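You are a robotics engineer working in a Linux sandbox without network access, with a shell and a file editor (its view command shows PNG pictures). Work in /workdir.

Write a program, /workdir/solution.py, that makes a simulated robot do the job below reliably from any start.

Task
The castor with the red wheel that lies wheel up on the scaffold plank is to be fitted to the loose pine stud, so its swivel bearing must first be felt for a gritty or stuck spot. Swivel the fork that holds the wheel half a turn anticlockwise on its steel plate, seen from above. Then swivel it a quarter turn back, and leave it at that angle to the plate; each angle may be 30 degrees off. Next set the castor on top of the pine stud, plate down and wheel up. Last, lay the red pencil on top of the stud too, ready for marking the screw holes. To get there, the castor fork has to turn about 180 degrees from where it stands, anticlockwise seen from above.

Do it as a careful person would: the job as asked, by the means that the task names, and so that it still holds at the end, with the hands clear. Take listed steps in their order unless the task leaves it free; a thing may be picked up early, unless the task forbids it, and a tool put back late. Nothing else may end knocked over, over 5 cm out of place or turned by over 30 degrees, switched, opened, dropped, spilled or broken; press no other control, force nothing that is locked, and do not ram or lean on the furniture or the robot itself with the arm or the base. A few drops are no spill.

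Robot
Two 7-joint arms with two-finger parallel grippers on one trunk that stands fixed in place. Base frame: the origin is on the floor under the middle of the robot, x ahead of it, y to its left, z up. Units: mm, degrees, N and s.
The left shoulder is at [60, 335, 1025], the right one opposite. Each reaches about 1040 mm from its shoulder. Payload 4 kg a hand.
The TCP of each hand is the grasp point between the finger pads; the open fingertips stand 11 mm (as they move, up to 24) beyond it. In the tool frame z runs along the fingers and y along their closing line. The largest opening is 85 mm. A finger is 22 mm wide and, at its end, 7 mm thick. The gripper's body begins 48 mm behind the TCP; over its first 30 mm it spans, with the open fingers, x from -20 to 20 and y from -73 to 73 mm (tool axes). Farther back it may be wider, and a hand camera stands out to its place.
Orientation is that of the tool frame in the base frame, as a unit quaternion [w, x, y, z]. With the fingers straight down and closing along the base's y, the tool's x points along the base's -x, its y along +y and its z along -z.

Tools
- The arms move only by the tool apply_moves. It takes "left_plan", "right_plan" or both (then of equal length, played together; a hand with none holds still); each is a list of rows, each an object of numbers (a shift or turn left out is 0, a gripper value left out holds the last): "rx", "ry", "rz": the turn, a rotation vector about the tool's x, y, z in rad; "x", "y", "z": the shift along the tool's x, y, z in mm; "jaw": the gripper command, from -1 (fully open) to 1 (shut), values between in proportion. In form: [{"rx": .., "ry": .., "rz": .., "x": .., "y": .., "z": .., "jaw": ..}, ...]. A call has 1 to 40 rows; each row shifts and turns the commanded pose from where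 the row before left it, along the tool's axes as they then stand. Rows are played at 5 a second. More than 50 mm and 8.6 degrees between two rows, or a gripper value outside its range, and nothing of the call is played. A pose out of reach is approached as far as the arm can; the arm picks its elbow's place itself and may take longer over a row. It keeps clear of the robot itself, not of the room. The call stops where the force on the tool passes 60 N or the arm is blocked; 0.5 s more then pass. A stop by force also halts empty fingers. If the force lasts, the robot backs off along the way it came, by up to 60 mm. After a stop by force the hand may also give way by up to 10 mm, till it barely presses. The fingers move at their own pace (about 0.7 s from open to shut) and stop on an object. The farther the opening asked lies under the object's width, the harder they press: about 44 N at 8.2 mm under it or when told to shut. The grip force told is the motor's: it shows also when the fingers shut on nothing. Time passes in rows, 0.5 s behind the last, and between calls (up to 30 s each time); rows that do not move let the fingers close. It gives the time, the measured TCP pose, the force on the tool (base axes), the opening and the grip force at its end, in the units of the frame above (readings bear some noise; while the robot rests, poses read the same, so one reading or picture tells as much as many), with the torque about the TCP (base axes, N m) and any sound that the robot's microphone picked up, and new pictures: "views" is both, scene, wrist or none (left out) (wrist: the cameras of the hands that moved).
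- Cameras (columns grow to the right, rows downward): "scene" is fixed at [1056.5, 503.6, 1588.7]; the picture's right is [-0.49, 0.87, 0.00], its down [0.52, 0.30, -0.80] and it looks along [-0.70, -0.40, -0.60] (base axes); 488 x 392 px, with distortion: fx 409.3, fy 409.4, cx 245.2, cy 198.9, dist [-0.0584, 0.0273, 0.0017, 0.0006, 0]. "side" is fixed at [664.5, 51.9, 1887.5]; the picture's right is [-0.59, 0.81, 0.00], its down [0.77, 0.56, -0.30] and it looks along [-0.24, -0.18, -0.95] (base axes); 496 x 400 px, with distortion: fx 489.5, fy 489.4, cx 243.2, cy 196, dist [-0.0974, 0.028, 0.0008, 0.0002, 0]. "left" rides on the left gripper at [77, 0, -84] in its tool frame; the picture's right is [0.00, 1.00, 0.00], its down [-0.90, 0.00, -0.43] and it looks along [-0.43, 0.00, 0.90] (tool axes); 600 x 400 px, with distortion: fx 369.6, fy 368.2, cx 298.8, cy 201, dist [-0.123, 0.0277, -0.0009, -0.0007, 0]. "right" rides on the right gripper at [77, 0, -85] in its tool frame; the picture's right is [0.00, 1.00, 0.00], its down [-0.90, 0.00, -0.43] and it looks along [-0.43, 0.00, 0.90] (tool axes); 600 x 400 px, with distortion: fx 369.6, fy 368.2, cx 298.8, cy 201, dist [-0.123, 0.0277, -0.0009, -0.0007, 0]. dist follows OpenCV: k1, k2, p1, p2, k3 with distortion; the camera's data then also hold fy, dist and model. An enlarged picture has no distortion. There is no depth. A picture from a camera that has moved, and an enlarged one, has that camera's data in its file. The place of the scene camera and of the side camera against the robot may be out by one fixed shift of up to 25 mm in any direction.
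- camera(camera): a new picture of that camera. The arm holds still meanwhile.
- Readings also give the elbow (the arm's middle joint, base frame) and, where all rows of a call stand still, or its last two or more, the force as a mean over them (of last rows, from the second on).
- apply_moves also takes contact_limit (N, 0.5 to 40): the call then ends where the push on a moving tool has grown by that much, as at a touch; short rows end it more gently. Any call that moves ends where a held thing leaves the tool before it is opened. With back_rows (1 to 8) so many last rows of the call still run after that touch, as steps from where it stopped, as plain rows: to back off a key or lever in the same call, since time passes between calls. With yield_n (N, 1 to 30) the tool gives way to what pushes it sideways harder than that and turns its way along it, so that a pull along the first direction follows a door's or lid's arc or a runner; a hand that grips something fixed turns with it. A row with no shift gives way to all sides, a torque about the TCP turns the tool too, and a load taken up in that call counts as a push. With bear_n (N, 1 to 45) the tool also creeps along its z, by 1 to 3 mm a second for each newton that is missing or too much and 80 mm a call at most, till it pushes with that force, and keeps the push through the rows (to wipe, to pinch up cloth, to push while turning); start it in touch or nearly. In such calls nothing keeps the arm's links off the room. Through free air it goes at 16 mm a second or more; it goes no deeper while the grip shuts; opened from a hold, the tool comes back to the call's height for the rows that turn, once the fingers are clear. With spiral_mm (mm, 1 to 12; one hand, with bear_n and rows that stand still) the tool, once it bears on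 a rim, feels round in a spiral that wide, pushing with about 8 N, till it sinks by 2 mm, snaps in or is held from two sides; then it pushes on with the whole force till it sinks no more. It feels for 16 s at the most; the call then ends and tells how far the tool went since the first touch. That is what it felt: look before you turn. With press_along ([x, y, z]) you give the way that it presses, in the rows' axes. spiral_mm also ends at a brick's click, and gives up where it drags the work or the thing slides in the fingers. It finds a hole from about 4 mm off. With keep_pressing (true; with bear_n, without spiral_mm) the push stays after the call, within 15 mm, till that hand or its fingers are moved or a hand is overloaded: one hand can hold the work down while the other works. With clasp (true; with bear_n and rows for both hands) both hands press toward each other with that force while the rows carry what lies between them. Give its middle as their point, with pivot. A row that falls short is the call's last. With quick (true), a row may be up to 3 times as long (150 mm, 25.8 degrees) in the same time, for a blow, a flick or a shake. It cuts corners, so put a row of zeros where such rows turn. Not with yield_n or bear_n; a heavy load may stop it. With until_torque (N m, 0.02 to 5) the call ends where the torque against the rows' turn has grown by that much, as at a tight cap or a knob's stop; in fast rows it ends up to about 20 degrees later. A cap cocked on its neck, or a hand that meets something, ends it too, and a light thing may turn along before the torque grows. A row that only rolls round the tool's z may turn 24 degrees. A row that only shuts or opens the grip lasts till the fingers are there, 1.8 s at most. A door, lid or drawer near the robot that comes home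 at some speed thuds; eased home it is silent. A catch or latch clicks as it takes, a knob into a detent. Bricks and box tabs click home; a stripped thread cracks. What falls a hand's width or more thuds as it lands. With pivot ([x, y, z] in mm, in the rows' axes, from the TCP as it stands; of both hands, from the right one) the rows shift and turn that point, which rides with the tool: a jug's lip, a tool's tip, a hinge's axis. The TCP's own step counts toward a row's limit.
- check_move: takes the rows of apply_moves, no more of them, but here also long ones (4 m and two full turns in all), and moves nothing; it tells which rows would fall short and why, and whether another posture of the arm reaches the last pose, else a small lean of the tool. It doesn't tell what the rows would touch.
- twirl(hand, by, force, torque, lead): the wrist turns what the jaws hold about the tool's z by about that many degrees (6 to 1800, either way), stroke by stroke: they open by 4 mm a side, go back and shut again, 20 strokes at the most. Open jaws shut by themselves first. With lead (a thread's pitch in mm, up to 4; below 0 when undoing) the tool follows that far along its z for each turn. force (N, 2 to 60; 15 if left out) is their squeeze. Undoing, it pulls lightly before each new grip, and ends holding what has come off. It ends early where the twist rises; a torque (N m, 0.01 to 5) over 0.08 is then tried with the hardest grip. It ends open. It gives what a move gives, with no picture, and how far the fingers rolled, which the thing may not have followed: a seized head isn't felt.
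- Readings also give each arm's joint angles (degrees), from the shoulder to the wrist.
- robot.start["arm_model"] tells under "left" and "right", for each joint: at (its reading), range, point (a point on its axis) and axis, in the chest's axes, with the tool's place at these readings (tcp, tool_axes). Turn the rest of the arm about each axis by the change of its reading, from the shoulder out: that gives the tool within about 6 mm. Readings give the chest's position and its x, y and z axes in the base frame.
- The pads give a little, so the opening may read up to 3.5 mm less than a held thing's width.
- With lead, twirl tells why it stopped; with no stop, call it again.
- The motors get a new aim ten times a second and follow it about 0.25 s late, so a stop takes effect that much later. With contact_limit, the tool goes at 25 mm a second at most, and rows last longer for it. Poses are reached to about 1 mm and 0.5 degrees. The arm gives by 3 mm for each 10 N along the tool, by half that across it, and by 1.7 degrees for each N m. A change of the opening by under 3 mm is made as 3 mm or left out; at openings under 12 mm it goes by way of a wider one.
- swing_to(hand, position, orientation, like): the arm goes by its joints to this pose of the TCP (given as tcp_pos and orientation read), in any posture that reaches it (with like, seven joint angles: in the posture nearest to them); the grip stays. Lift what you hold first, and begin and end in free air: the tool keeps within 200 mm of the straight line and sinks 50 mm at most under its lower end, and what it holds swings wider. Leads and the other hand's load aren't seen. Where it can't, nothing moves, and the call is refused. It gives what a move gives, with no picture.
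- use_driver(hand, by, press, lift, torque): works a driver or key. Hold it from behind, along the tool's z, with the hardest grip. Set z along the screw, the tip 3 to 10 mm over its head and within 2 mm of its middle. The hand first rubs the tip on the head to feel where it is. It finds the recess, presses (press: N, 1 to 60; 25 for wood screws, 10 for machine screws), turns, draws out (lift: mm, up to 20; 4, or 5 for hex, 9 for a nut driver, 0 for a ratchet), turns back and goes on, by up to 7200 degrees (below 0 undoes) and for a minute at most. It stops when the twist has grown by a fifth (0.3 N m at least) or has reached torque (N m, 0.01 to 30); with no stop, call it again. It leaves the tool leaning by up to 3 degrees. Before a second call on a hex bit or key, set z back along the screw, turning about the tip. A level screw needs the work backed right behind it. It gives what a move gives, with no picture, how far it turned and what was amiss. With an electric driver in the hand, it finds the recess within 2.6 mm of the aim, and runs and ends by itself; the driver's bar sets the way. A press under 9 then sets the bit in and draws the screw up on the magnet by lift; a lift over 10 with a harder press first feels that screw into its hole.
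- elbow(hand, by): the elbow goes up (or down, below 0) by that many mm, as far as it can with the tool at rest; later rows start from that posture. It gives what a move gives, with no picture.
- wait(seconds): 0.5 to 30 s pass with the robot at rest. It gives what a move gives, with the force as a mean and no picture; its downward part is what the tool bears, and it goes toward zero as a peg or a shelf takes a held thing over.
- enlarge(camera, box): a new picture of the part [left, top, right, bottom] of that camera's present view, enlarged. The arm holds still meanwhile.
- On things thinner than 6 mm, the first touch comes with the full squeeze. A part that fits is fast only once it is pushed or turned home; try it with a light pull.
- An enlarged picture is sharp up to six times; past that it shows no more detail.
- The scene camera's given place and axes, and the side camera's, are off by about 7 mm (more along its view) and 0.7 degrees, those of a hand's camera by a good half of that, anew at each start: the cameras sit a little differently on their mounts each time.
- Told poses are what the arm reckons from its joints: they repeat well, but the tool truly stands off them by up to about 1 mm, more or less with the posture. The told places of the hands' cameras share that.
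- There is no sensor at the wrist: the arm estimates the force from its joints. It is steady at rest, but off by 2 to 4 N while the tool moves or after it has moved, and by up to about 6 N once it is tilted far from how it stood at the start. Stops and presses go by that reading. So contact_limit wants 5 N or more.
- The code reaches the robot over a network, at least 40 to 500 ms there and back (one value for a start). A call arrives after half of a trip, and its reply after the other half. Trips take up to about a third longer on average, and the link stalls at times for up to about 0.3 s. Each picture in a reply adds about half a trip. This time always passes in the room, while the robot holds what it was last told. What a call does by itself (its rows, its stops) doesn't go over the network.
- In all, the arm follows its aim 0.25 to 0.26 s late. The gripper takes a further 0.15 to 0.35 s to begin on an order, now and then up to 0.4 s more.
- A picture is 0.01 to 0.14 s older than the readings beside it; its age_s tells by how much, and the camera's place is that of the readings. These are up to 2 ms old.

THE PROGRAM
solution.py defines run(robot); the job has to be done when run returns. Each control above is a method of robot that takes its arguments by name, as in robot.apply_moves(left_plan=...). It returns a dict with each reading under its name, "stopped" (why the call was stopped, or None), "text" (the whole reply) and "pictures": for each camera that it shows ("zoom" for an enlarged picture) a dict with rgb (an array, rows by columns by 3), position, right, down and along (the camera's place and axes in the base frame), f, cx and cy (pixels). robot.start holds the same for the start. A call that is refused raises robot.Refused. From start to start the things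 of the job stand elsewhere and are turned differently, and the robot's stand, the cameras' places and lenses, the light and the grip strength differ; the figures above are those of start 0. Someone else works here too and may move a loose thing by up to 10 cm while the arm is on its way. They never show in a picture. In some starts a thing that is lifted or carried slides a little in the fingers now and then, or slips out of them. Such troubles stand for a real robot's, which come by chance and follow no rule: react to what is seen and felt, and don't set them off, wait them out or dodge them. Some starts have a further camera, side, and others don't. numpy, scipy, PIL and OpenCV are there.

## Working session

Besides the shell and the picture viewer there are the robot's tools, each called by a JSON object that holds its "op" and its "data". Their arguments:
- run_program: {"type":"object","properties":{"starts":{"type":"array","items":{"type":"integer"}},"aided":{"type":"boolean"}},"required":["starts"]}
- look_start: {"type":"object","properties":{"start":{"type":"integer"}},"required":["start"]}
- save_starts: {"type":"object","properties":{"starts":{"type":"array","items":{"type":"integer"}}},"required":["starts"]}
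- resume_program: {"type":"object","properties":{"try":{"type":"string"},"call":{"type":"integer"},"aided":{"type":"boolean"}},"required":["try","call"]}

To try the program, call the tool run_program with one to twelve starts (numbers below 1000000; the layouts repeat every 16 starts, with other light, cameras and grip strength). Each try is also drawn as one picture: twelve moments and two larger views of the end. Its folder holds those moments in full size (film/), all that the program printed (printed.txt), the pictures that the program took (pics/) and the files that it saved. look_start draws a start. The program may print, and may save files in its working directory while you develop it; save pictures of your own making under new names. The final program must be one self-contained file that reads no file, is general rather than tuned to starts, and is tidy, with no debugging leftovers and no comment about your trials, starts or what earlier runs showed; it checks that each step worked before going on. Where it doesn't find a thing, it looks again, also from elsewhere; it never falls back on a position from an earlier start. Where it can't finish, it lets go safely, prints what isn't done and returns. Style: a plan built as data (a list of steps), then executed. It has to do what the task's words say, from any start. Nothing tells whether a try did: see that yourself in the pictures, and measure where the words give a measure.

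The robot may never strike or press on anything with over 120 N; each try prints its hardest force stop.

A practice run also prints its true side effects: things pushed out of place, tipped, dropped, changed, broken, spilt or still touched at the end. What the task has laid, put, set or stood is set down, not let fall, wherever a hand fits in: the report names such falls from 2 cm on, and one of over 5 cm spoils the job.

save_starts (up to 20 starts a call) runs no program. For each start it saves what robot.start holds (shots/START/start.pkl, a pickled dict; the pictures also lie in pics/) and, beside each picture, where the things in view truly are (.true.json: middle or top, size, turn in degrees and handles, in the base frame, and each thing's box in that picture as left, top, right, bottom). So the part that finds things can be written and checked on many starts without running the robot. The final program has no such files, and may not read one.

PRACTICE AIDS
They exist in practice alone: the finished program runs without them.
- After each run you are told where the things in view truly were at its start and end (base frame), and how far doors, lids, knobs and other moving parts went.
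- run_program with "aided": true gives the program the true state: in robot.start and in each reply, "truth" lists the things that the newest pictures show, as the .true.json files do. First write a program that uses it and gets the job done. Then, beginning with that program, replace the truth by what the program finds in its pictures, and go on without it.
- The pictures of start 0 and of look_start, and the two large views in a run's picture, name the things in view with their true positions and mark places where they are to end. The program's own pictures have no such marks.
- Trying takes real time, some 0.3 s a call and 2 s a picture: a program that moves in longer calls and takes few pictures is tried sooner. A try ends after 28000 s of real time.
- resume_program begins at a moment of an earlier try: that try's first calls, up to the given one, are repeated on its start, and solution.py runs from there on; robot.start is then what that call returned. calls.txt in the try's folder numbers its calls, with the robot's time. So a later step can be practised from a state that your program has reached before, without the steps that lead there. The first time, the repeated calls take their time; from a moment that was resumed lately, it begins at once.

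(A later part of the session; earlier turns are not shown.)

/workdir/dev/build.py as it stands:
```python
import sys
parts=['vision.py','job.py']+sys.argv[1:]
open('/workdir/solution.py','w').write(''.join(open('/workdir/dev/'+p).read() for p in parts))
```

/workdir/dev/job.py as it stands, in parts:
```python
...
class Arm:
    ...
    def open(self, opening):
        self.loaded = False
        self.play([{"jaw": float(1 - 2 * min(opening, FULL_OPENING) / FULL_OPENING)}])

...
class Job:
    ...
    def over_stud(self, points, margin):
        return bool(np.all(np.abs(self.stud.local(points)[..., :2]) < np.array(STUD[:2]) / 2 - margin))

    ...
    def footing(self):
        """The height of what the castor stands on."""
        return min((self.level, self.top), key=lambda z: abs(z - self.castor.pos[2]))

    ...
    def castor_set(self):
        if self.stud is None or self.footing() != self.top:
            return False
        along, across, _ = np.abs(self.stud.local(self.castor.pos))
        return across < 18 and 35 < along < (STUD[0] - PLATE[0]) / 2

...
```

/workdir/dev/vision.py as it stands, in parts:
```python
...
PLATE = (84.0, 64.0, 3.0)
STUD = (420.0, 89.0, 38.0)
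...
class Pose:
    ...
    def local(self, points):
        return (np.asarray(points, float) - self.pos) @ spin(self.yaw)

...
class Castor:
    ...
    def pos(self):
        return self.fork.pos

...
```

```bash
cd /workdir; cut -c1-175 runs/008_start2/trace.txt | sed "s/{'castor.*//; s/{'pine.*//; s/{'carp.*//" | grep -v "/open \|pic "
```

```text
      first_glimpse [519.6, 132.5, 860.5]
3.3 r survey/search/look_for_castor/overview/employ/travel/move 8 P [350.5, -430.2, 1130.3] 335.8 F [2.9, -0.2, -3.9] w 85.3 0.0 q7 175.5  
4.6 l survey/search/look_for_castor/overview/travel/move 3 P [369.0, 132.3, 1130.3] -0.0 F [0.4, 2.4, -0.5] w 85.3 0.0 q7 139.9  
      note_castor (([518.7, 134.3, 862.4], -179.6), 0.0, 'ev', 54, 'turned', 0.0)
6.1 l survey/search/look_for_stud/overview/travel/move 2 P [369.2, 134.0, 1132.4] 0.0 F [0.1, 1.2, -1.6] w 85.3 0.1 q7 140.3  
      see_stud 1.56 ([526.1, -25.6, 900.4], 2.2)
8.7 l survey/search/look_for_stud/overview/travel/move 5 P [375.7, -25.3, 1132.0] 0.0 F [1.8, 2.7, -2.0] w 85.3 0.1 q7 117.6  
      see_stud 1.95 ([526.1, -25.6, 900.4], 2.2)
      pencil_in ([620.8, -164.8, 865.9], 3.3)
11.5 l feel_level/travel/move 6 P [526.4, -25.1, 1023.2] 0.1 F [-0.8, 1.6, -2.0] w 85.3 0.2 q7 128.7  
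14.3 l feel_level/move 3 P [526.4, -25.8, 949.5] 0.1 F [-0.1, 0.6, -1.1] w 15.3 0.1 q7 126.2  
17.3 l feel_level/feel_down/move 16 P [526.4, -26.1, 922.0] 0.0 F [0.9, 0.2, 0.6] w 15.3 0.0 q7 125.4 ose now lies on the row's line, as far along as the tool got 
18.9 l feel_level/rise/move 5 P [525.5, -25.7, 1020.0] 0.0 F [0.6, 2.0, -2.7] w 15.3 0.1 q7 128.6  
26.2 l swivel/grip_fork/travel/move 24 P [519.1, 134.6, 994.0] 180.3 F [0.9, 1.3, -0.3] w 85.3 0.1 q7 -22.5  
29.6 l swivel/grip_fork/travel/move 13 P [520.6, 134.5, 995.7] 90.3 F [1.2, 0.4, -0.6] w 85.3 0.1 q7 58.6  
30.6 l swivel/grip_fork/travel/move 2 P [517.9, 134.7, 994.5] 90.3 F [1.7, 0.2, 0.0] w 85.3 0.0 q7 58.8  
34.1 l swivel/grip_fork/travel/move 13 P [518.7, 134.1, 994.2] 0.5 F [1.7, 0.3, -1.0] w 85.3 0.1 q7 138.6  
      align_camera [2.0, -5.1, -3.6]
      note_castor (([517.9, 128.3, 863.6], -179.7), 0.0, 'ev', 49, 'turned', 0.0)
      note_castor (([519.6, 129.0, 859.3], -179.4), 0.0, 'ev', 48, 'turned', 0.0)
36.2 l swivel/grip_fork/move 2 P [519.9, 129.0, 980.3] 0.5 F [-0.6, 1.4, 0.7] w 85.3 0.0 q7 137.7  
41.3 l swivel/grip_fork/reach_in/move 16 P [520.0, 128.8, 909.9] 0.3 F [1.3, 1.9, 0.2] w 60.1 0.0 q7 134.8  
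43.1 l swivel/grip_fork/grip 1 P [520.1, 128.8, 910.3] 0.3 F [0.9, 2.3, 0.1] w 37.9 30.8 q7 134.8  
45.9 l swivel/twist/bear 11 P [520.6, 128.3, 910.1] 60.4 F [-0.7, 1.7, 9.6] w 37.9 30.8 q7 83.3  
      note_castor (([520.2, 127.0, 860.4], -119.6), 179.0, 'ev', 27, 'turned', 60.8)
49.1 l swivel/twist/bear 11 P [520.9, 128.3, 910.1] 120.3 F [0.1, 4.8, 11.3] w 37.9 30.7 q7 31.6  
      note_castor (([520.6, 127.4, 861.3], -59.5), 0.0, 'ev', 30, 'turned', 119.9)
52.2 l swivel/twist/bear 11 P [521.0, 128.4, 910.0] 180.3 F [-1.2, 3.5, 12.1] w 37.9 31.3 q7 -20.5  
      note_castor (([521.2, 126.8, 860.7], 1.1), 1.0, 'ev', 21, 'turned', 179.5)
55.0 l swivel/twist/bear 9 P [520.9, 128.3, 909.9] 135.8 F [-0.2, 3.2, 11.6] w 37.9 30.8 q7 17.9  
      note_castor (([520.5, 127.0, 861.1], -44.1), 0.0, 'ev', 27, 'turned', 135.4)
57.8 l swivel/twist/bear 9 P [520.7, 128.2, 909.8] 90.4 F [-2.7, 4.3, 12.5] w 37.9 30.7 q7 56.8  
      note_castor (([520.0, 127.0, 860.6], -89.0), 0.0, 'ev', 27, 'turned', 90.4)
59.8 l set_castor/move 5 P [520.1, 128.8, 953.4] 90.4 F [2.5, 0.3, -4.7] w 37.9 30.8 q7 58.0  
60.8 l set_castor/move 2 P [520.8, 127.9, 962.6] 90.3 F [1.3, 1.7, -5.2] w 37.9 30.9 q7 57.8  
62.8 l set_castor/search/hold_over_stud/move 7 P [466.1, -27.8, 961.4] 92.3 F [-1.1, 0.6, -4.2] w 37.9 30.7 q7 38.3  
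      note_castor (([465.9, -28.8, 912.6], -87.7), 2.0, 'ev', 26, 'turned', 89.7)
      see_stud 1.21 ([531.9, -31.8, 898.0], 2.2)
64.4 l set_castor/move 2 P [465.9, -34.0, 961.4] 92.3 F [0.9, 1.5, -3.2] w 37.9 30.7 q7 37.9  
66.5 l set_castor/feel_down/move 8 P [466.3, -34.6, 949.0] 92.3 F [-0.2, 0.6, -2.3] w 37.9 30.7 q7 37.5 ose now lies on the row's line, as far along as the tool got 
69.1 l set_castor/release/rise/move 4 P [465.7, -34.5, 1019.9] 92.3 F [-1.0, 1.8, -1.6] w 60.3 0.0 q7 38.6  
73.5 l set_castor/survey/search/look_for_castor/overview/travel/move 13 P [316.5, -29.8, 1130.0] 0.3 F [2.1, 1.6, -1.4] w 85.3 0.1 q7 112.0  
      note_castor (([466.7, -35.7, 898.6], -86.5), 2.0, 'ev', 42, 'turned', 91.0)
75.2 l set_castor/survey/search/look_for_stud/overview/travel/move 3 P [382.4, -31.4, 1129.0] -0.1 F [-1.4, 1.7, -2.9] w 85.3 0.1 q7 118.4  
      see_stud 1.75 ([529.8, -30.5, 898.0], 2.2)
      pencil_in ([618.0, -170.6, 863.5], 3.9)
79.3 l lay_pencil/search/look_for_pencil/overview/employ/travel/move 13 P [349.2, 430.0, 1130.6] 23.9 F [1.7, 1.0, -1.2] w 85.3 0.3 q7 175.8  
81.9 r lay_pencil/search/look_for_pencil/overview/travel/move 9 P [467.7, -169.2, 1129.8] 360.2 F [1.2, -1.5, -3.6] w 85.3 0.0 q7 144.9  
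      pencil_in ([610.2, -172.2, 863.5], 3.0)
      choose_pencil_grip (33, ([610.2, -172.2, 885.5], 363.0), 44)
84.0 r lay_pencil/grip_pencil/travel/move 6 P [610.5, -172.8, 1019.7] 363.0 F [1.1, -1.4, -2.4] w 85.3 0.1 q7 151.7  
      pencil_in ([612.7, -172.6, 863.5], 3.0)
      choose_pencil_grip (33, ([612.7, -172.6, 885.5], 363.0), 44)
85.4 r lay_pencil/grip_pencil/move 2 P [612.3, -173.2, 1020.9] 363.0 F [1.3, -1.0, -3.4] w 85.3 0.0 q7 151.8  
92.1 r lay_pencil/grip_pencil/reach_in/move 23 P [613.1, -172.5, 915.1] 363.0 F [-0.1, 0.2, -3.0] w 44.4 0.2 q7 148.2  
      pencil_in ([611.3, -172.0, 863.5], 3.1)
94.3 r lay_pencil/grip_pencil/reach_in/move 7 P [612.3, -172.5, 885.6] 362.9 F [0.9, -1.1, -3.2] w 44.4 0.1 q7 147.3  
      pencil_in ([611.6, -172.1, 863.5], 3.1)
96.5 r lay_pencil/grip_pencil/grip 1 P [612.3, -172.7, 885.9] 362.9 F [1.0, -1.1, -3.3] w 14.0 30.5 q7 147.3  
98.1 r lay_pencil/move 5 P [612.5, -172.5, 937.7] 363.0 F [0.0, -2.3, -2.6] w 14.0 30.3 q7 149.1  
      way_round_castor 1
100.0 r lay_pencil/move 6 P [616.2, -27.0, 937.2] 362.4 F [1.0, -1.9, -4.2] w 14.0 30.5 q7 139.9  
102.0 r lay_pencil/feel_down/move 8 P [616.3, -27.3, 923.2] 362.4 F [-0.7, -1.2, -0.6] w 14.0 30.8 q7 139.8 ose now lies on the row's line, as far along as the tool got 
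105.0 r lay_pencil/release/rise/move 5 P [615.9, -27.0, 1020.8] 362.5 F [-0.1, 0.3, -3.2] w 36.0 0.0 q7 144.1  
109.0 r lay_pencil/survey/search/look_for_castor/overview/travel/move 9 P [316.7, -34.7, 1129.5] 359.8 F [0.2, -0.7, -2.8] w 85.3 0.0 q7 119.8  
      note_castor (([469.9, -38.8, 885.1], -87.6), 2.0, 'ev', 39, 'turned', 89.9)
110.7 r lay_pencil/survey/search/look_for_stud/overview/travel/move 3 P [380.0, -30.1, 1129.5] 360.0 F [0.8, 0.0, -2.7] w 85.3 0.2 q7 123.7  
      see_stud 1.73 ([526.0, -33.2, 898.0], 2.2)
      pencil_in ([610.6, -30.8, 901.5], 2.7)
!! Done.
```

View /workdir/runs/008_start2/film.png

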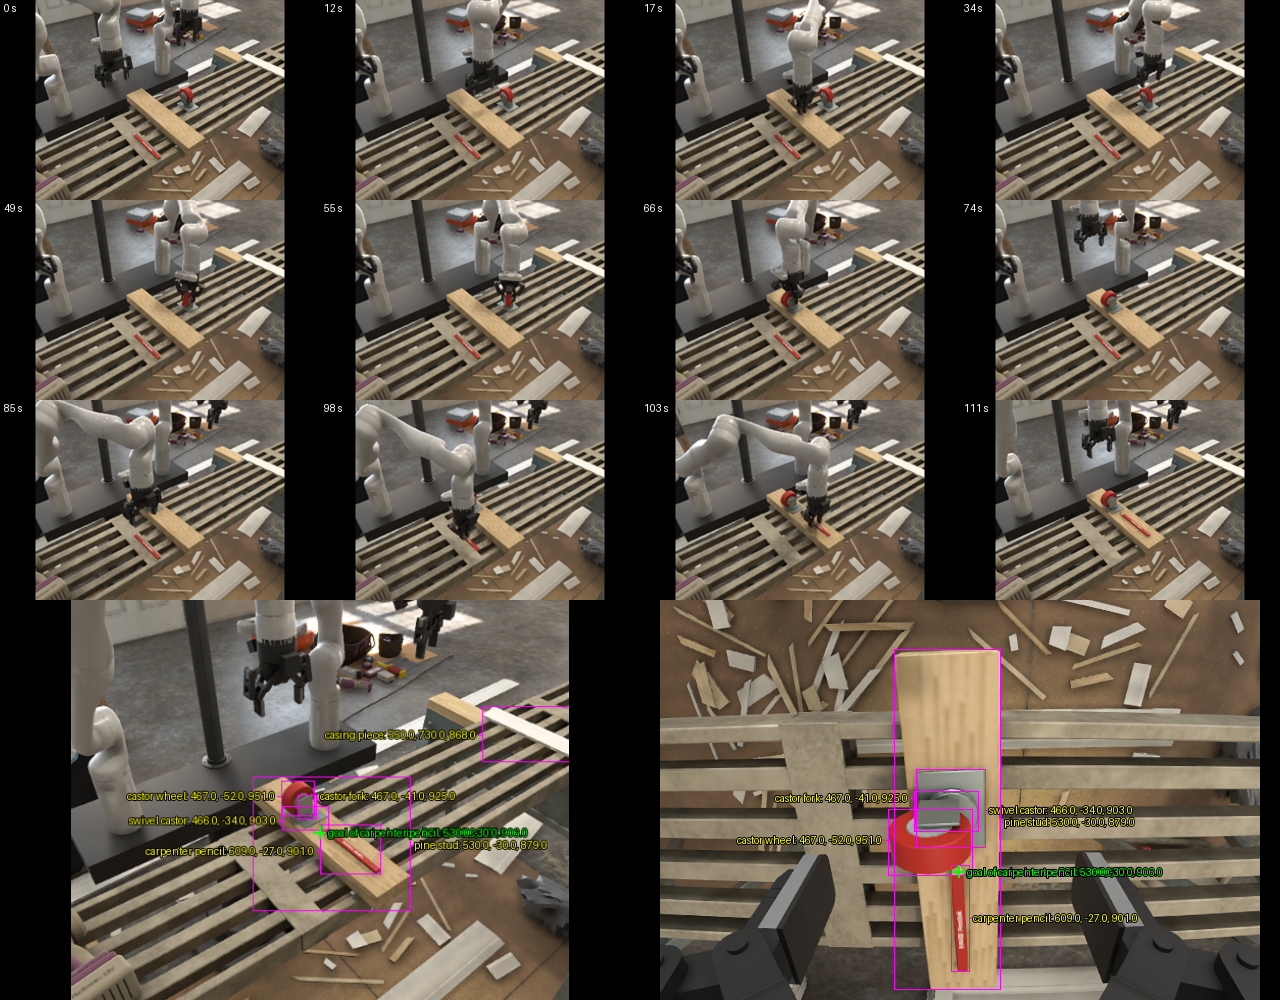

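```bash
cd /workdir/dev; python3 - <<'E'
s=open('job.py').read()
s=s.replace('''        return min((self.level, self.top), key=lambda z: abs(z - self.castor.pos[2]))''','''        return self.top if self.over_stud(self.castor.pos, 0) else self.level''')
s=s.replace('''        if self.stud is None or self.footing() != self.top:
            return False
        along, across, _ = np.abs(self.stud.local(self.castor.pos))
        return across < 18 and 35 < along < (STUD[0] - PLATE[0]) / 2''','''        if self.stud is None or self.arm.loaded and not self.surveyed:
            return False
        along, across, height = np.abs(self.stud.local(self.castor.pos))
        return across < 18 and 35 < along < (STUD[0] - PLATE[0]) / 2 and height < 28''')
s=s.replace("if self.stud is None or self.arm.loaded and not self.surveyed:","if self.stud is None:")
open('job.py','w').write(s)
E
python3 build.py debug.py
```

```text
(no output)
```

{"op": "run_program", "data": {"starts": [4,6,17,19,21,23,24,26,27,28,29,31], "aided": true}}

```text
start 4: the program ran to its end; ended at 121 s after 72 calls; force stops 0; side effects: none; picture: runs/009_start4/film.png
truly, at the start (base frame, mm): castor fork middle [514.0, 80.0, 886.0], turned to -0.0 degrees (shut 0.0, open 360.0); swivel castor middle [520.0, 80.0, 864.0], turned 180.0 degrees; pine stud middle [530.0, -80.0, 879.0], turned -178.0 degrees; carpenter pencil middle [570.0, -213.0, 864.0], turned 153.0 degrees; castor wheel middle [502.0, 80.0, 912.0], turned to -0.0 degrees (shut 0.0, open 360.0); impact driver middle [517.0, -626.0, 891.0], turned -80.0 degrees; battery pack middle [626.0, -596.0, 896.0], turned -80.0 degrees
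truly, at the end (base frame, mm): castor fork middle [469.0, -86.0, 925.0], turned to 90.5 degrees (shut 0.0, open 360.0); swivel castor middle [469.0, -80.0, 903.0], turned -178.0 degrees; pine stud middle [530.0, -80.0, 879.0], turned -178.0 degrees; carpenter pencil middle [611.0, -77.0, 901.0], turned -178.0 degrees; castor wheel middle [470.0, -98.0, 951.0], turned to -0.1 degrees (shut 0.0, open 360.0); casing piece middle [550.0, 680.0, 868.0], turned -177.0 degrees
truly, parts that move: castor fork turns from 0 (shut) to 360 (open) degrees: -0 at the start, -0.3 to 178.9 on the way, 90.5 at the end; castor wheel turns from 0 (shut) to 360 (open) degrees: -0 at the start, -0.1 to -0 on the way, -0.1 at the end
Done.

start 6: the program ran to its end; ended at 127 s after 71 calls; force stops 0; side effects: none; picture: runs/009_start6/film.png
truly, at the start (base frame, mm): castor fork middle [514.0, 80.0, 886.0], turned to -0.0 degrees (shut 0.0, open 360.0); swivel castor middle [520.0, 80.0, 864.0], turned 180.0 degrees; pine stud middle [530.0, -80.0, 879.0], turned -178.0 degrees; carpenter pencil middle [523.0, -234.0, 864.0], turned 50.0 degrees; castor wheel middle [502.0, 80.0, 912.0], turned to -0.0 degrees (shut 0.0, open 360.0)
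truly, at the end (base frame, mm): castor fork middle [588.0, -84.0, 925.0], turned to 90.8 degrees (shut 0.0, open 360.0); swivel castor middle [587.0, -78.0, 903.0], turned -177.0 degrees; pine stud middle [530.0, -80.0, 879.0], turned -178.0 degrees; carpenter pencil middle [449.0, -83.0, 901.0], turned 2.0 degrees; castor wheel middle [589.0, -96.0, 951.0], turned to 0.1 degrees (shut 0.0, open 360.0); casing piece middle [550.0, 680.0, 868.0], turned -177.0 degrees
truly, parts that move: castor fork turns from 0 (shut) to 360 (open) degrees: -0 at the start, -0 to 179.1 on the way, 90.8 at the end; castor wheel turns from 0 (shut) to 360 (open) degrees: -0 at the start, -0 to 0.2 on the way, 0.1 at the end
Done.

start 17: the program ran to its end; ended at 110 s after 71 calls; force stops 0; side effects: none; picture: runs/009_start17/film.png
truly, at the start (base frame, mm): castor fork middle [514.0, 130.0, 886.0], turned to -0.0 degrees (shut 0.0, open 360.0); swivel castor middle [520.0, 130.0, 864.0], turned -180.0 degrees; pine stud middle [530.0, -30.0, 879.0], turned -178.0 degrees; carpenter pencil middle [645.0, -181.0, 864.0], turned 29.0 degrees; castor wheel middle [502.0, 130.0, 912.0], turned to -0.0 degrees (shut 0.0, open 360.0); impact driver middle [517.0, -575.0, 891.0], turned -80.0 degrees
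truly, at the end (base frame, mm): castor fork middle [473.0, -43.0, 925.0], turned to 93.1 degrees (shut 0.0, open 360.0); swivel castor middle [473.0, -37.0, 903.0], turned -178.0 degrees; pine stud middle [530.0, -30.0, 879.0], turned -178.0 degrees; carpenter pencil middle [636.0, -25.0, 901.0], turned 1.0 degrees; castor wheel middle [474.0, -55.0, 951.0], turned to 0.0 degrees (shut 0.0, open 360.0); casing piece middle [550.0, 730.0, 868.0], turned -177.0 degrees
truly, parts that move: castor fork turns from 0 (shut) to 360 (open) degrees: -0 at the start, -0 to 180.2 on the way, 93.1 at the end; castor wheel turns from 0 (shut) to 360 (open) degrees: -0 at the start, -0.1 to -0 on the way, 0 at the end
Done.

start 19: the program ran to its end; ended at 103 s after 71 calls; force stops 0; side effects: none; picture: runs/009_start19/film.png
truly, at the start (base frame, mm): castor fork middle [514.0, 80.0, 886.0], turned to -0.0 degrees (shut 0.0, open 360.0); swivel castor middle [520.0, 80.0, 864.0], turned 180.0 degrees; pine stud middle [530.0, -80.0, 879.0], turned -178.0 degrees; carpenter pencil middle [626.0, -219.0, 864.0], turned 170.0 degrees; castor wheel middle [502.0, 80.0, 912.0], turned to -0.0 degrees (shut 0.0, open 360.0)
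truly, at the end (base frame, mm): castor fork middle [463.0, -86.0, 925.0], turned to 92.6 degrees (shut 0.0, open 360.0); swivel castor middle [462.0, -80.0, 903.0], turned -178.0 degrees; pine stud middle [530.0, -80.0, 879.0], turned -178.0 degrees; carpenter pencil middle [604.0, -79.0, 901.0], turned -179.0 degrees; castor wheel middle [464.0, -98.0, 951.0], turned to 0.1 degrees (shut 0.0, open 360.0); casing piece middle [550.0, 680.0, 868.0], turned -177.0 degrees
truly, parts that move: castor fork turns from 0 (shut) to 360 (open) degrees: -0 at the start, -0.4 to 182.2 on the way, 92.6 at the end; castor wheel turns from 0 (shut) to 360 (open) degrees: -0 at the start, -0 to 0.1 on the way, 0.1 at the end
Done.

start 21: the program ran to its end; ended at 293 s after 199 calls; force stops 0; side effects: none; picture: runs/009_start21/film.png
truly, at the start (base frame, mm): castor fork middle [514.0, 80.0, 886.0], turned to -0.0 degrees (shut 0.0, open 360.0); swivel castor middle [520.0, 80.0, 864.0], turned 180.0 degrees; pine stud middle [530.0, -80.0, 879.0], turned -178.0 degrees; carpenter pencil middle [558.0, -229.0, 864.0], turned -175.0 degrees; castor wheel middle [502.0, 80.0, 912.0], turned to -0.0 degrees (shut 0.0, open 360.0)
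truly, at the end (base frame, mm): castor fork middle [465.0, -85.0, 925.0], turned to 92.4 degrees (shut 0.0, open 360.0); swivel castor middle [465.0, -79.0, 903.0], turned 180.0 degrees; pine stud middle [530.0, -80.0, 879.0], turned -178.0 degrees; carpenter pencil middle [558.0, -229.0, 864.0], turned -175.0 degrees; castor wheel middle [466.0, -97.0, 951.0], turned to 2.1 degrees (shut 0.0, open 360.0); casing piece middle [550.0, 680.0, 868.0], turned -177.0 degrees
truly, parts that move: castor fork turns from 0 (shut) to 360 (open) degrees: -0 at the start, -0.3 to 182.4 on the way, 92.4 at the end; castor wheel turns from 0 (shut) to 360 (open) degrees: -0 at the start, -0 to 2.2 on the way, 2.1 at the end
Trying to set the castor on the stud: the castor isn't where it was
Trying to lay the pencil on the stud: the fingers didn't close on the pencil
Trying to lay the pencil on the stud: the fingers didn't close on the pencil
Trying to lay the pencil on the stud: the fingers didn't close on the pencil
Trying to lay the pencil on the stud: the right hand can't get there
Trying to lay the pencil on the stud: the right hand can't get there
Trying to lay the pencil on the stud: the right hand can't get there
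Trying to lay the pencil on the stud: the fingers didn't close on the pencil
Not done: lay the pencil on the stud

start 23: the program ran to its end; ended at 121 s after 75 calls; force stops 0; side effects: none; picture: runs/009_start23/film.png
truly, at the start (base frame, mm): castor fork middle [514.0, 80.0, 886.0], turned to -0.0 degrees (shut 0.0, open 360.0); swivel castor middle [520.0, 80.0, 864.0], turned -180.0 degrees; pine stud middle [530.0, -80.0, 879.0], turned -178.0 degrees; carpenter pencil middle [619.0, -235.0, 864.0], turned -7.0 degrees; castor wheel middle [502.0, 80.0, 912.0], turned to -0.0 degrees (shut 0.0, open 360.0)
truly, at the end (base frame, mm): castor fork middle [588.0, -81.0, 925.0], turned to 94.1 degrees (shut 0.0, open 360.0); swivel castor middle [588.0, -75.0, 903.0], turned 179.0 degrees; pine stud middle [530.0, -80.0, 879.0], turned -178.0 degrees; carpenter pencil middle [451.0, -84.0, 901.0], turned 2.0 degrees; castor wheel middle [589.0, -93.0, 951.0], turned to 0.1 degrees (shut 0.0, open 360.0); casing piece middle [550.0, 680.0, 868.0], turned -177.0 degrees
truly, parts that move: castor fork turns from 0 (shut) to 360 (open) degrees: -0 at the start, -0.6 to 179.6 on the way, 94.1 at the end; castor wheel turns from 0 (shut) to 360 (open) degrees: -0 at the start, -0 to 0.1 on the way, 0.1 at the end; impact driver direction switch slides from 0 (shut) to 7 (open) mm: -0 at the start, -0 to -0 on the way, -0 at the end; impact driver trigger slides from 0 (shut) to 8 (open) mm: -0 at the start, -0 to -0 on the way, -0 at the end
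Done.

start 24: the program ran to its end; ended at 124 s after 88 calls; force stops 0; side effects: castor tipped; picture: runs/009_start24/film.png
truly, at the start (base frame, mm): castor fork middle [514.0, 130.0, 886.0], turned to -0.0 degrees (shut 0.0, open 360.0); swivel castor middle [520.0, 130.0, 864.0], turned 180.0 degrees; pine stud middle [530.0, -30.0, 879.0], turned -178.0 degrees; carpenter pencil middle [503.0, -180.0, 864.0], turned -171.0 degrees; castor wheel middle [502.0, 130.0, 912.0], turned to -0.0 degrees (shut 0.0, open 360.0)
truly, at the end (base frame, mm): castor fork middle [601.0, 126.0, 883.0], turned to 6.4 degrees (shut 0.0, open 360.0); swivel castor middle [601.0, 104.0, 888.0], turned 154.0 degrees; pine stud middle [530.0, -30.0, 879.0], turned -178.0 degrees; carpenter pencil middle [503.0, -180.0, 864.0], turned -171.0 degrees; impact driver middle [517.0, -576.0, 891.0], turned -80.0 degrees; impact driver direction switch middle [495.0, -580.0, 887.0], slid to -0.0 (shut 0.0, open 7.0); impact driver trigger middle [517.0, -596.0, 891.0], slid to -0.0 (shut 0.0, open 8.0); battery pack middle [626.0, -546.0, 896.0], turned -80.0 degrees; casing piece middle [550.0, 730.0, 868.0], turned -177.0 degrees; castor wheel middle [598.0, 154.0, 878.0], turned to -19.6 degrees (shut 0.0, open 360.0)
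truly, parts that move: castor fork turns from 0 (shut) to 360 (open) degrees: -0 at the start, -0 to 180.4 on the way, 6.4 at the end; castor wheel turns from 0 (shut) to 360 (open) degrees: -0 at the start, -19.6 to 0.2 on the way, -19.6 at the end; impact driver direction switch slides from 0 (shut) to 7 (open) mm: -0 at the start, -0 to -0 on the way, -0 at the end; impact driver trigger slides from 0 (shut) to 8 (open) mm: -0 at the start, -0 to -0 on the way, -0 at the end; impact driver chuck turns from 0 (shut) to 360 (open) degrees: 0.8 at the start, 0.8 to 0.8 on the way, 0.8 at the end
Trying to set the castor on the stud: the stud is nowhere in sight
Trying to find the castor and the stud: the castor is nowhere in sight
Trying to find the castor and the stud: the castor is nowhere in sight
Not done: find the castor and the stud; lay the pencil on the stud

start 26: the program ran to its end; ended at 118 s after 74 calls; force stops 0; side effects: none; picture: runs/009_start26/film.png
truly, at the start (base frame, mm): castor fork middle [514.0, 130.0, 886.0], turned to -0.0 degrees (shut 0.0, open 360.0); swivel castor middle [520.0, 130.0, 864.0], turned -180.0 degrees; pine stud middle [530.0, -30.0, 879.0], turned -178.0 degrees; carpenter pencil middle [628.0, -160.0, 864.0], turned 175.0 degrees; castor wheel middle [502.0, 130.0, 912.0], turned to -0.0 degrees (shut 0.0, open 360.0); impact driver middle [517.0, -575.0, 891.0], turned -80.0 degrees; battery pack middle [626.0, -545.0, 896.0], turned -80.0 degrees
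truly, at the end (base frame, mm): castor fork middle [467.0, -41.0, 925.0], turned to 89.7 degrees (shut 0.0, open 360.0); swivel castor middle [467.0, -34.0, 903.0], turned -177.0 degrees; pine stud middle [530.0, -30.0, 879.0], turned -178.0 degrees; carpenter pencil middle [609.0, -30.0, 901.0], turned -178.0 degrees; castor wheel middle [468.0, -52.0, 951.0], turned to 0.1 degrees (shut 0.0, open 360.0); casing piece middle [550.0, 730.0, 868.0], turned -177.0 degrees
truly, parts that move: castor fork turns from 0 (shut) to 360 (open) degrees: -0 at the start, -0 to 181.3 on the way, 89.7 at the end; castor wheel turns from 0 (shut) to 360 (open) degrees: -0 at the start, -0 to 0.1 on the way, 0.1 at the end
Done.

start 27: the program ran to its end; ended at 152 s after 93 calls; force stops 0; side effects: none; picture: runs/009_start27/film.png
truly, at the start (base frame, mm): castor fork middle [514.0, 80.0, 886.0], turned to -0.0 degrees (shut 0.0, open 360.0); swivel castor middle [520.0, 80.0, 864.0], turned 180.0 degrees; pine stud middle [530.0, -80.0, 879.0], turned -178.0 degrees; carpenter pencil middle [580.0, -199.0, 864.0], turned 3.0 degrees; castor wheel middle [502.0, 80.0, 912.0], turned to -0.0 degrees (shut 0.0, open 360.0)
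truly, at the end (base frame, mm): castor fork middle [469.0, -91.0, 925.0], turned to 89.2 degrees (shut 0.0, open 360.0); swivel castor middle [469.0, -85.0, 903.0], turned -179.0 degrees; pine stud middle [530.0, -80.0, 879.0], turned -178.0 degrees; carpenter pencil middle [632.0, -80.0, 901.0], turned 2.0 degrees; castor wheel middle [470.0, -103.0, 951.0], turned to 0.4 degrees (shut 0.0, open 360.0); casing piece middle [550.0, 680.0, 868.0], turned -177.0 degrees
truly, parts that move: castor fork turns from 0 (shut) to 360 (open) degrees: -0 at the start, -1 to 179.6 on the way, 89.2 at the end; castor wheel turns from 0 (shut) to 360 (open) degrees: -0 at the start, -0 to 0.4 on the way, 0.4 at the end
Trying to swivel the fork half a turn anticlockwise: the castor isn't where it was
Done.

start 28: the program ran to its end; ended at 156 s after 96 calls; force stops 0; side effects: none; picture: runs/009_start28/film.png
truly, at the start (base frame, mm): castor fork middle [514.0, 80.0, 886.0], turned to -0.0 degrees (shut 0.0, open 360.0); swivel castor middle [520.0, 80.0, 864.0], turned 180.0 degrees; pine stud middle [530.0, -80.0, 879.0], turned -178.0 degrees; carpenter pencil middle [497.0, -220.0, 864.0], turned 180.0 degrees; castor wheel middle [502.0, 80.0, 912.0], turned to -0.0 degrees (shut 0.0, open 360.0)
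truly, at the end (base frame, mm): castor fork middle [591.0, -81.0, 925.0], turned to 102.1 degrees (shut 0.0, open 360.0); swivel castor middle [590.0, -75.0, 903.0], turned -179.0 degrees; pine stud middle [530.0, -80.0, 879.0], turned -178.0 degrees; carpenter pencil middle [431.0, -85.0, 901.0], turned -177.0 degrees; castor wheel middle [594.0, -93.0, 951.0], turned to 26.2 degrees (shut 0.0, open 360.0); casing piece middle [550.0, 680.0, 868.0], turned -177.0 degrees
truly, parts that move: castor fork turns from 0 (shut) to 360 (open) degrees: -0 at the start, -0.2 to 181.3 on the way, 102.1 at the end; castor wheel turns from 0 (shut) to 360 (open) degrees: -0 at the start, -0 to 26.2 on the way, 26.2 at the end; impact driver trigger slides from 0 (shut) to 8 (open) mm: -0 at the start, -0 to -0 on the way, -0 at the end; impact driver chuck turns from 0 (shut) to 360 (open) degrees: 0.8 at the start, 0.8 to 0.8 on the way, 0.8 at the end
Trying to set the castor on the stud: what the hand held has slipped out
Done.

start 29: the program ran to its end; ended at 123 s after 86 calls; force stops 0; side effects: none; picture: runs/009_start29/film.png
truly, at the start (base frame, mm): castor fork middle [514.0, 80.0, 886.0], turned to -0.0 degrees (shut 0.0, open 360.0); swivel castor middle [520.0, 80.0, 864.0], turned 180.0 degrees; pine stud middle [530.0, -80.0, 879.0], turned -178.0 degrees; carpenter pencil middle [518.0, -199.0, 864.0], turned 174.0 degrees; castor wheel middle [502.0, 80.0, 912.0], turned to -0.0 degrees (shut 0.0, open 360.0)
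truly, at the end (base frame, mm): castor fork middle [586.0, -81.0, 925.0], turned to 91.8 degrees (shut 0.0, open 360.0); swivel castor middle [586.0, -75.0, 903.0], turned -180.0 degrees; pine stud middle [530.0, -80.0, 879.0], turned -178.0 degrees; carpenter pencil middle [427.0, -83.0, 901.0], turned -178.0 degrees; castor wheel middle [586.0, -93.0, 951.0], turned to -0.0 degrees (shut 0.0, open 360.0); casing piece middle [550.0, 680.0, 868.0], turned -177.0 degrees
truly, parts that move: castor fork turns from 0 (shut) to 360 (open) degrees: -0 at the start, -0.6 to 180.2 on the way, 91.8 at the end; castor wheel turns from 0 (shut) to 360 (open) degrees: -0 at the start, -0 to 0.1 on the way, -0 at the end; impact driver trigger slides from 0 (shut) to 8 (open) mm: -0 at the start, -0 to -0 on the way, -0 at the end; impact driver chuck turns from 0 (shut) to 360 (open) degrees: 0.8 at the start, 0.8 to 0.8 on the way, 0.8 at the end
Trying to lay the pencil on the stud: the pencil isn't where it was
Done.

start 31: the program ran to its end; ended at 195 s after 111 calls; force stops 0; side effects: none; picture: runs/009_start31/film.png
truly, at the start (base frame, mm): castor fork middle [514.0, 80.0, 886.0], turned to -0.0 degrees (shut 0.0, open 360.0); swivel castor middle [520.0, 80.0, 864.0], turned 180.0 degrees; pine stud middle [530.0, -80.0, 879.0], turned -178.0 degrees; carpenter pencil middle [448.0, -207.0, 864.0], turned -148.0 degrees; castor wheel middle [502.0, 80.0, 912.0], turned to -0.0 degrees (shut 0.0, open 360.0); impact driver middle [517.0, -626.0, 891.0], turned -80.0 degrees; battery pack middle [626.0, -596.0, 896.0], turned -80.0 degrees
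truly, at the end (base frame, mm): castor fork middle [587.0, -80.0, 925.0], turned to 89.5 degrees (shut 0.0, open 360.0); swivel castor middle [586.0, -74.0, 903.0], turned -179.0 degrees; pine stud middle [530.0, -80.0, 879.0], turned -178.0 degrees; carpenter pencil middle [427.0, -83.0, 901.0], turned -178.0 degrees; castor wheel middle [587.0, -92.0, 951.0], turned to 0.0 degrees (shut 0.0, open 360.0); casing piece middle [550.0, 680.0, 868.0], turned -177.0 degrees
truly, parts that move: castor fork turns from 0 (shut) to 360 (open) degrees: -0 at the start, -0.5 to 178.9 on the way, 89.5 at the end; castor wheel turns from 0 (shut) to 360 (open) degrees: -0 at the start, -0 to -0 on the way, 0 at the end
Trying to swivel the fork half a turn anticlockwise: the castor isn't where it was
Trying to swivel the fork half a turn anticlockwise: the castor isn't where it was
Done.
```

```bash
cd /workdir; cat > dev/tr.sh <<'E'
#!/bin/bash
# tr.sh folder from-pattern lines
sed "s/survey\/search\///; s/look_for_//; s/overview\/travel\/move/ov/; s/ose now lies on.*/TOUCH/; s/ q7 [-0-9.]*//; s/'castor for'/C/; s/'pine stud'/S/; s/'carpenter '/P/; s/, /,/g; s/\.0\([],)]\)/\1/g" $1/trace.txt | grep -v "/open " | awk -v p="$2" -v n=${3:-30} '!f && $0~p {f=1} f && n-->0' | cut -c1-${4:-170}
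E
chmod +x dev/tr.sh; dev/tr.sh runs/009_start21 "set_castor/move" 44
```

```text
60.3 r set_castor/move 5 P [520.3,79.8,953.6] 276.0 F [1.7,0.3,-4.1] w 38.1 43.3  
61.4 r set_castor/move 2 P [521.4,81.1,961.1] 275.9 F [2.1,0.3,-3.5] w 38.1 43.5  
63.5 r set_castor/search/hold_over_stud/move 7 P [466.1,-80.8,964] 274.9 F [2.5,2.5,3.9] w 38.1 44.1  
64.6 r set_castor/search/hold_over_stud/move 2 P [466.9,-82.1,963.4] 275.9 F [-0.2,-0.2,7.9] w 38.1 43.9  
   pic 13 set_castor/search/hold_over_stud/watch_castor/sight_wheel {C: ([464,-60,911],130.6),S: ([530,-80,879],-178),P: ([558,-229,864],-175)}
!! Trying to set the castor on the stud: the castor isn't where it was
66.4 r let_go/feel_down/move 28 P [467.2,-83.1,961.4] 275.9 F [0.7,0.6,0.2] w 38.1 43.7 TOUCH
69.2 r let_go/release/rise/move 4 P [466.7,-81.8,1020.5] 275.9 F [1.4,0.1,-1.8] w 60.5 0.0  
73.8 r castor/overview/employ/travel/move 11 P [348.5,-430.4,1129.6] 335.6 F [2.7,0.6,-1.2] w 85.3 0.0  
76.5 l castor/ov 10 P [372.9,77.4,1129.1] -0.2 F [1.3,1.1,-0.3] w 85.3 0.0  
   pic 14 castor/overview {C: ([465,-60,910],132.5),S: ([530,-80,879],-178),P: ([558,-229,864],-175)}
79.8 l castor/overview/employ/travel/move 10 P [348.6,430.9,1129.4] 24.3 F [1.3,-0.2,-1] w 85.3 0.0  
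82.7 r castor/ov 11 P [315.6,-56.8,1128.7] 360.1 F [2.4,0.8,-0.3] w 85.3 0.0  
   pic 15 castor/overview {C: ([465,-60,910],132.5),S: ([530,-80,879],-178),P: ([558,-229,864],-175)}
      note_castor (([466.5,-59.7,896.6],-84.7),142,'ev',37,'turned',132.5)
84.5 r stud/ov 3 P [376.5,-80.4,1130.4] 360.1 F [0.8,-0.6,-1.8] w 85.3 0.1  
   pic 16 stud/overview {C: ([465,-60,910],132.5),S: ([530,-80,879],-178),P: ([558,-229,864],-175)}
      see_stud 1.75 ([525.4,-80,898.2],1.5)
      pencil_in ([568,-229.9,863.7],4.8)
93.0 r swivel/grip_fork/travel/move 35 P [467.5,-59.6,1032.3] 94.9 F [-0.4,0.2,-1.6] w 85.3 0.1  
   pic 17 swivel/grip_fork/sight_wheel {C: ([465,-60,910],132.5),S: ([530,-80,879],-178),P: ([558,-229,864],-175)}
96.7 r swivel/grip_fork/travel/move 13 P [465.7,-59.4,1034.1] 185.4 F [2,0.2,-1.6] w 85.3 0.2  
   pic 18 swivel/grip_fork/sight_wheel {C: ([465,-60,910],132.5),S: ([530,-80,879],-178),P: ([558,-229,864],-175)}
100.3 r swivel/grip_fork/travel/move 13 P [466.5,-60,1032.9] 275.3 F [-0.1,-0.5,-1] w 85.3 0.1  
   pic 19 swivel/grip_fork/sight_wheel {C: ([465,-60,910],132.5),S: ([530,-80,879],-178),P: ([558,-229,864],-175)}
      align_camera [0.3,-1.5,-0.8]
      note_castor (([464.9,-58.7,898.9],-84.5),143,'ev',48,'turned',131.7)
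   pic 20 swivel/grip_fork/watch_castor/sight_wheel {C: ([465,-60,910],132.5),S: ([530,-80,879],-178),P: ([558,-229,864],-175)}
      note_castor (([464.9,-58.6,898.8],-84.5),143,'ev',49,'turned',131.6)
103.0 r swivel/grip_fork/move 2 P [464.8,-59.2,1017.9] 275.7 F [-0.3,0.1,0.2] w 85.3 0.1  
108.0 r swivel/grip_fork/reach_in/move 15 P [465.1,-58.2,947.8] 275.3 F [1.5,-1.1,-2] w 60.5 0.0  
   pic 21 swivel/grip_fork/sight_wheel {C: ([465,-60,910],132.5),S: ([530,-80,879],-178),P: ([558,-229,864],-175)}
110.3 r swivel/grip_fork/grip 1 P [464.9,-58.2,948.2] 275.3 F [1.5,-0.8,-1.8] w 38.1 43.4  
112.8 r swivel/twist/bear 9 P [466.2,-58.5,948.2] 233.9 F [2.1,-0.1,11.9] w 38.1 44.2  
   pic 22 swivel/watch_castor/sight_wheel {C: ([465,-60,910],90.9),S: ([530,-80,879],-178),P: ([558,-229,864],-175)}
      note_castor (([464.7,-59.5,899],-125.1),143,'ev',38,'turned',91.1)
114.4 r set_castor/move 2 P [464.9,-58.4,955.1] 233.7 F [2.4,0.6,-2.5] w 38.1 42.8  
115.6 r set_castor/move 2 P [467,-58.8,962.3] 233.7 F [1.9,0.3,-3.8] w 38.1 43.7  
117.5 r set_castor/search/hold_over_stud/move 6 P [464.7,-81.3,962.2] 272.3 F [0.1,-0.7,-3.1] w 38.1 44.2  
   pic 23 set_castor/search/hold_over_stud/watch_castor/sight_wheel {C: ([465,-83,924],93.1),S: ([530,-80,879],-178),P: ([558,-229,864],-175)}
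      note_castor (([464.6,-81.2,915.3],-87.9),179,'ev',39,'turned',92.3)
      see_stud 1.43 ([530.8,-75.9,898.2],1.5)
119.2 r set_castor/move 2 P [464.6,-77.6,962.3] 272.3 F [1.1,0.6,-3.5] w 38.1 43.8  
121.4 r set_castor/feel_down/move 8 P [465.1,-77.7,948.2] 272.3 F [2.9,-0.5,-2.1] w 38.1 43.7 TOUCH
```

```bash
cd /workdir; dev/tr.sh runs/009_start24 "set_castor/move" 30
```

```text
55.3 l set_castor/move 5 P [519,129.3,954.5] 89.2 F [0.6,1.2,-5.1] w 38.1 44.2  
56.2 l set_castor/move 2 P [520,127.3,962.3] 89.2 F [-0.7,1.4,-4.9] w 38.1 44.9  
58.2 l set_castor/search/hold_over_stud/move 7 P [580.1,-32.5,963.1] 89.2 F [1.4,1.2,-4.3] w 38.1 44.2  
   pic 13 set_castor/search/hold_over_stud/watch_castor/sight_wheel {C: ([580,-31,924],89.7),S: ([530,-30,879],-178),P: ([503,-180,864],-171)}
      note_castor (([578.3,-32.2,914.7],-90.1),179,'ev',26,'turned',90.2)
      see_stud 0.85 ([531.1,-32.4,898.6],3)
60.2 l set_castor/search/hold_over_stud/move 6 P [461,-106.3,962.8] 92.8 F [0.2,0.4,-3.6] w 38.1 44.2  
   pic 14 set_castor/search/hold_over_stud/watch_castor/sight_wheel {C: ([461,-105,924],89.7),S: ([530,-30,879],-178),P: ([503,-180,864],-171)}
      note_castor (([459.9,-105.7,913.9],-87.4),5,'ev',24,'turned',86.9)
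      see_stud 0.53 ([527.2,-28.9,898.6],3)
62.8 l set_castor/search/hold_over_stud/move 8 P [581.5,38.3,963.3] 89.8 F [0.3,1.9,-3.6] w 38.1 44.8  
   pic 15 set_castor/search/hold_over_stud/watch_castor/sight_wheel {C: ([581,40,924],89.7),S: ([530,-30,879],-178),P: ([503,-180,864],-171)}
      note_castor (([579.5,38.5,914.5],-89.3),0,'ev',23,'turned',90)
      see_stud 0.35 ([516.6,157.5,898.6],-11.2)
!! Trying to set the castor on the stud: the stud is nowhere in sight
65.1 l let_go/feel_down/move 28 P [581.6,37.6,949.2] 89.8 F [0.2,1.9,-2.8] w 38.1 44.1 TOUCH
67.6 l let_go/release/rise/move 4 P [581.8,38,1020.5] 89.8 F [0.5,1.5,-0.7] w 60.5 0.1  
72.1 l castor/ov 13 P [429.5,37.4,1130.7] 0.2 F [0.8,1.5,-1.4] w 85.1 0.1  
   pic 16 castor/overview {C: ([602,110,886],6.4),S: ([530,-30,879],-178),P: ([503,-180,864],-171)}
75.4 l castor/overview/employ/travel/move 12 P [350.2,430.8,1130.8] 24.1 F [0.4,1.3,-1.1] w 85.1 0.1  
77.9 r castor/ov 9 P [429.2,-141.1,1129.9] 359.9 F [-0.6,0.1,-0.9] w 85.1 0.0  
   pic 17 castor/overview {C: ([602,110,886],6.4),S: ([530,-30,879],-178),P: ([503,-180,864],-171)}
80.8 r castor/overview/employ/travel/move 9 P [351.2,-430.4,1130.2] 336.0 F [-1.3,0.8,0.1] w 85.1 0.2  
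82.7 l castor/ov 7 P [429.9,217.4,1131.2] -0.3 F [0.6,2.2,-0.2] w 85.1 0.1  
   pic 18 castor/overview {C: ([602,110,886],6.4),S: ([530,-30,879],-178),P: ([503,-180,864],-171)}
84.8 l castor/ov 7 P [559.8,38.7,1129.4] 0.3 F [-0.2,2.9,-1.6] w 85.1 0.1  
   pic 19 castor/overview {C: ([602,110,886],6.4),S: ([530,-30,879],-178),P: ([503,-180,864],-171)}
87.2 l castor/ov 7 P [328.9,39.8,1130.4] -0.1 F [-0.2,2,-1] w 85.1 0.0  
   pic 20 castor/overview {C: ([602,110,886],6.4),S: ([530,-30,879],-178),P: ([503,-180,864],-171)}
90.2 l castor/overview/employ/travel/move 11 P [350.5,430.4,1131] 24.0 F [-0.3,1.2,-1.8] w 85.1 0.1  
```

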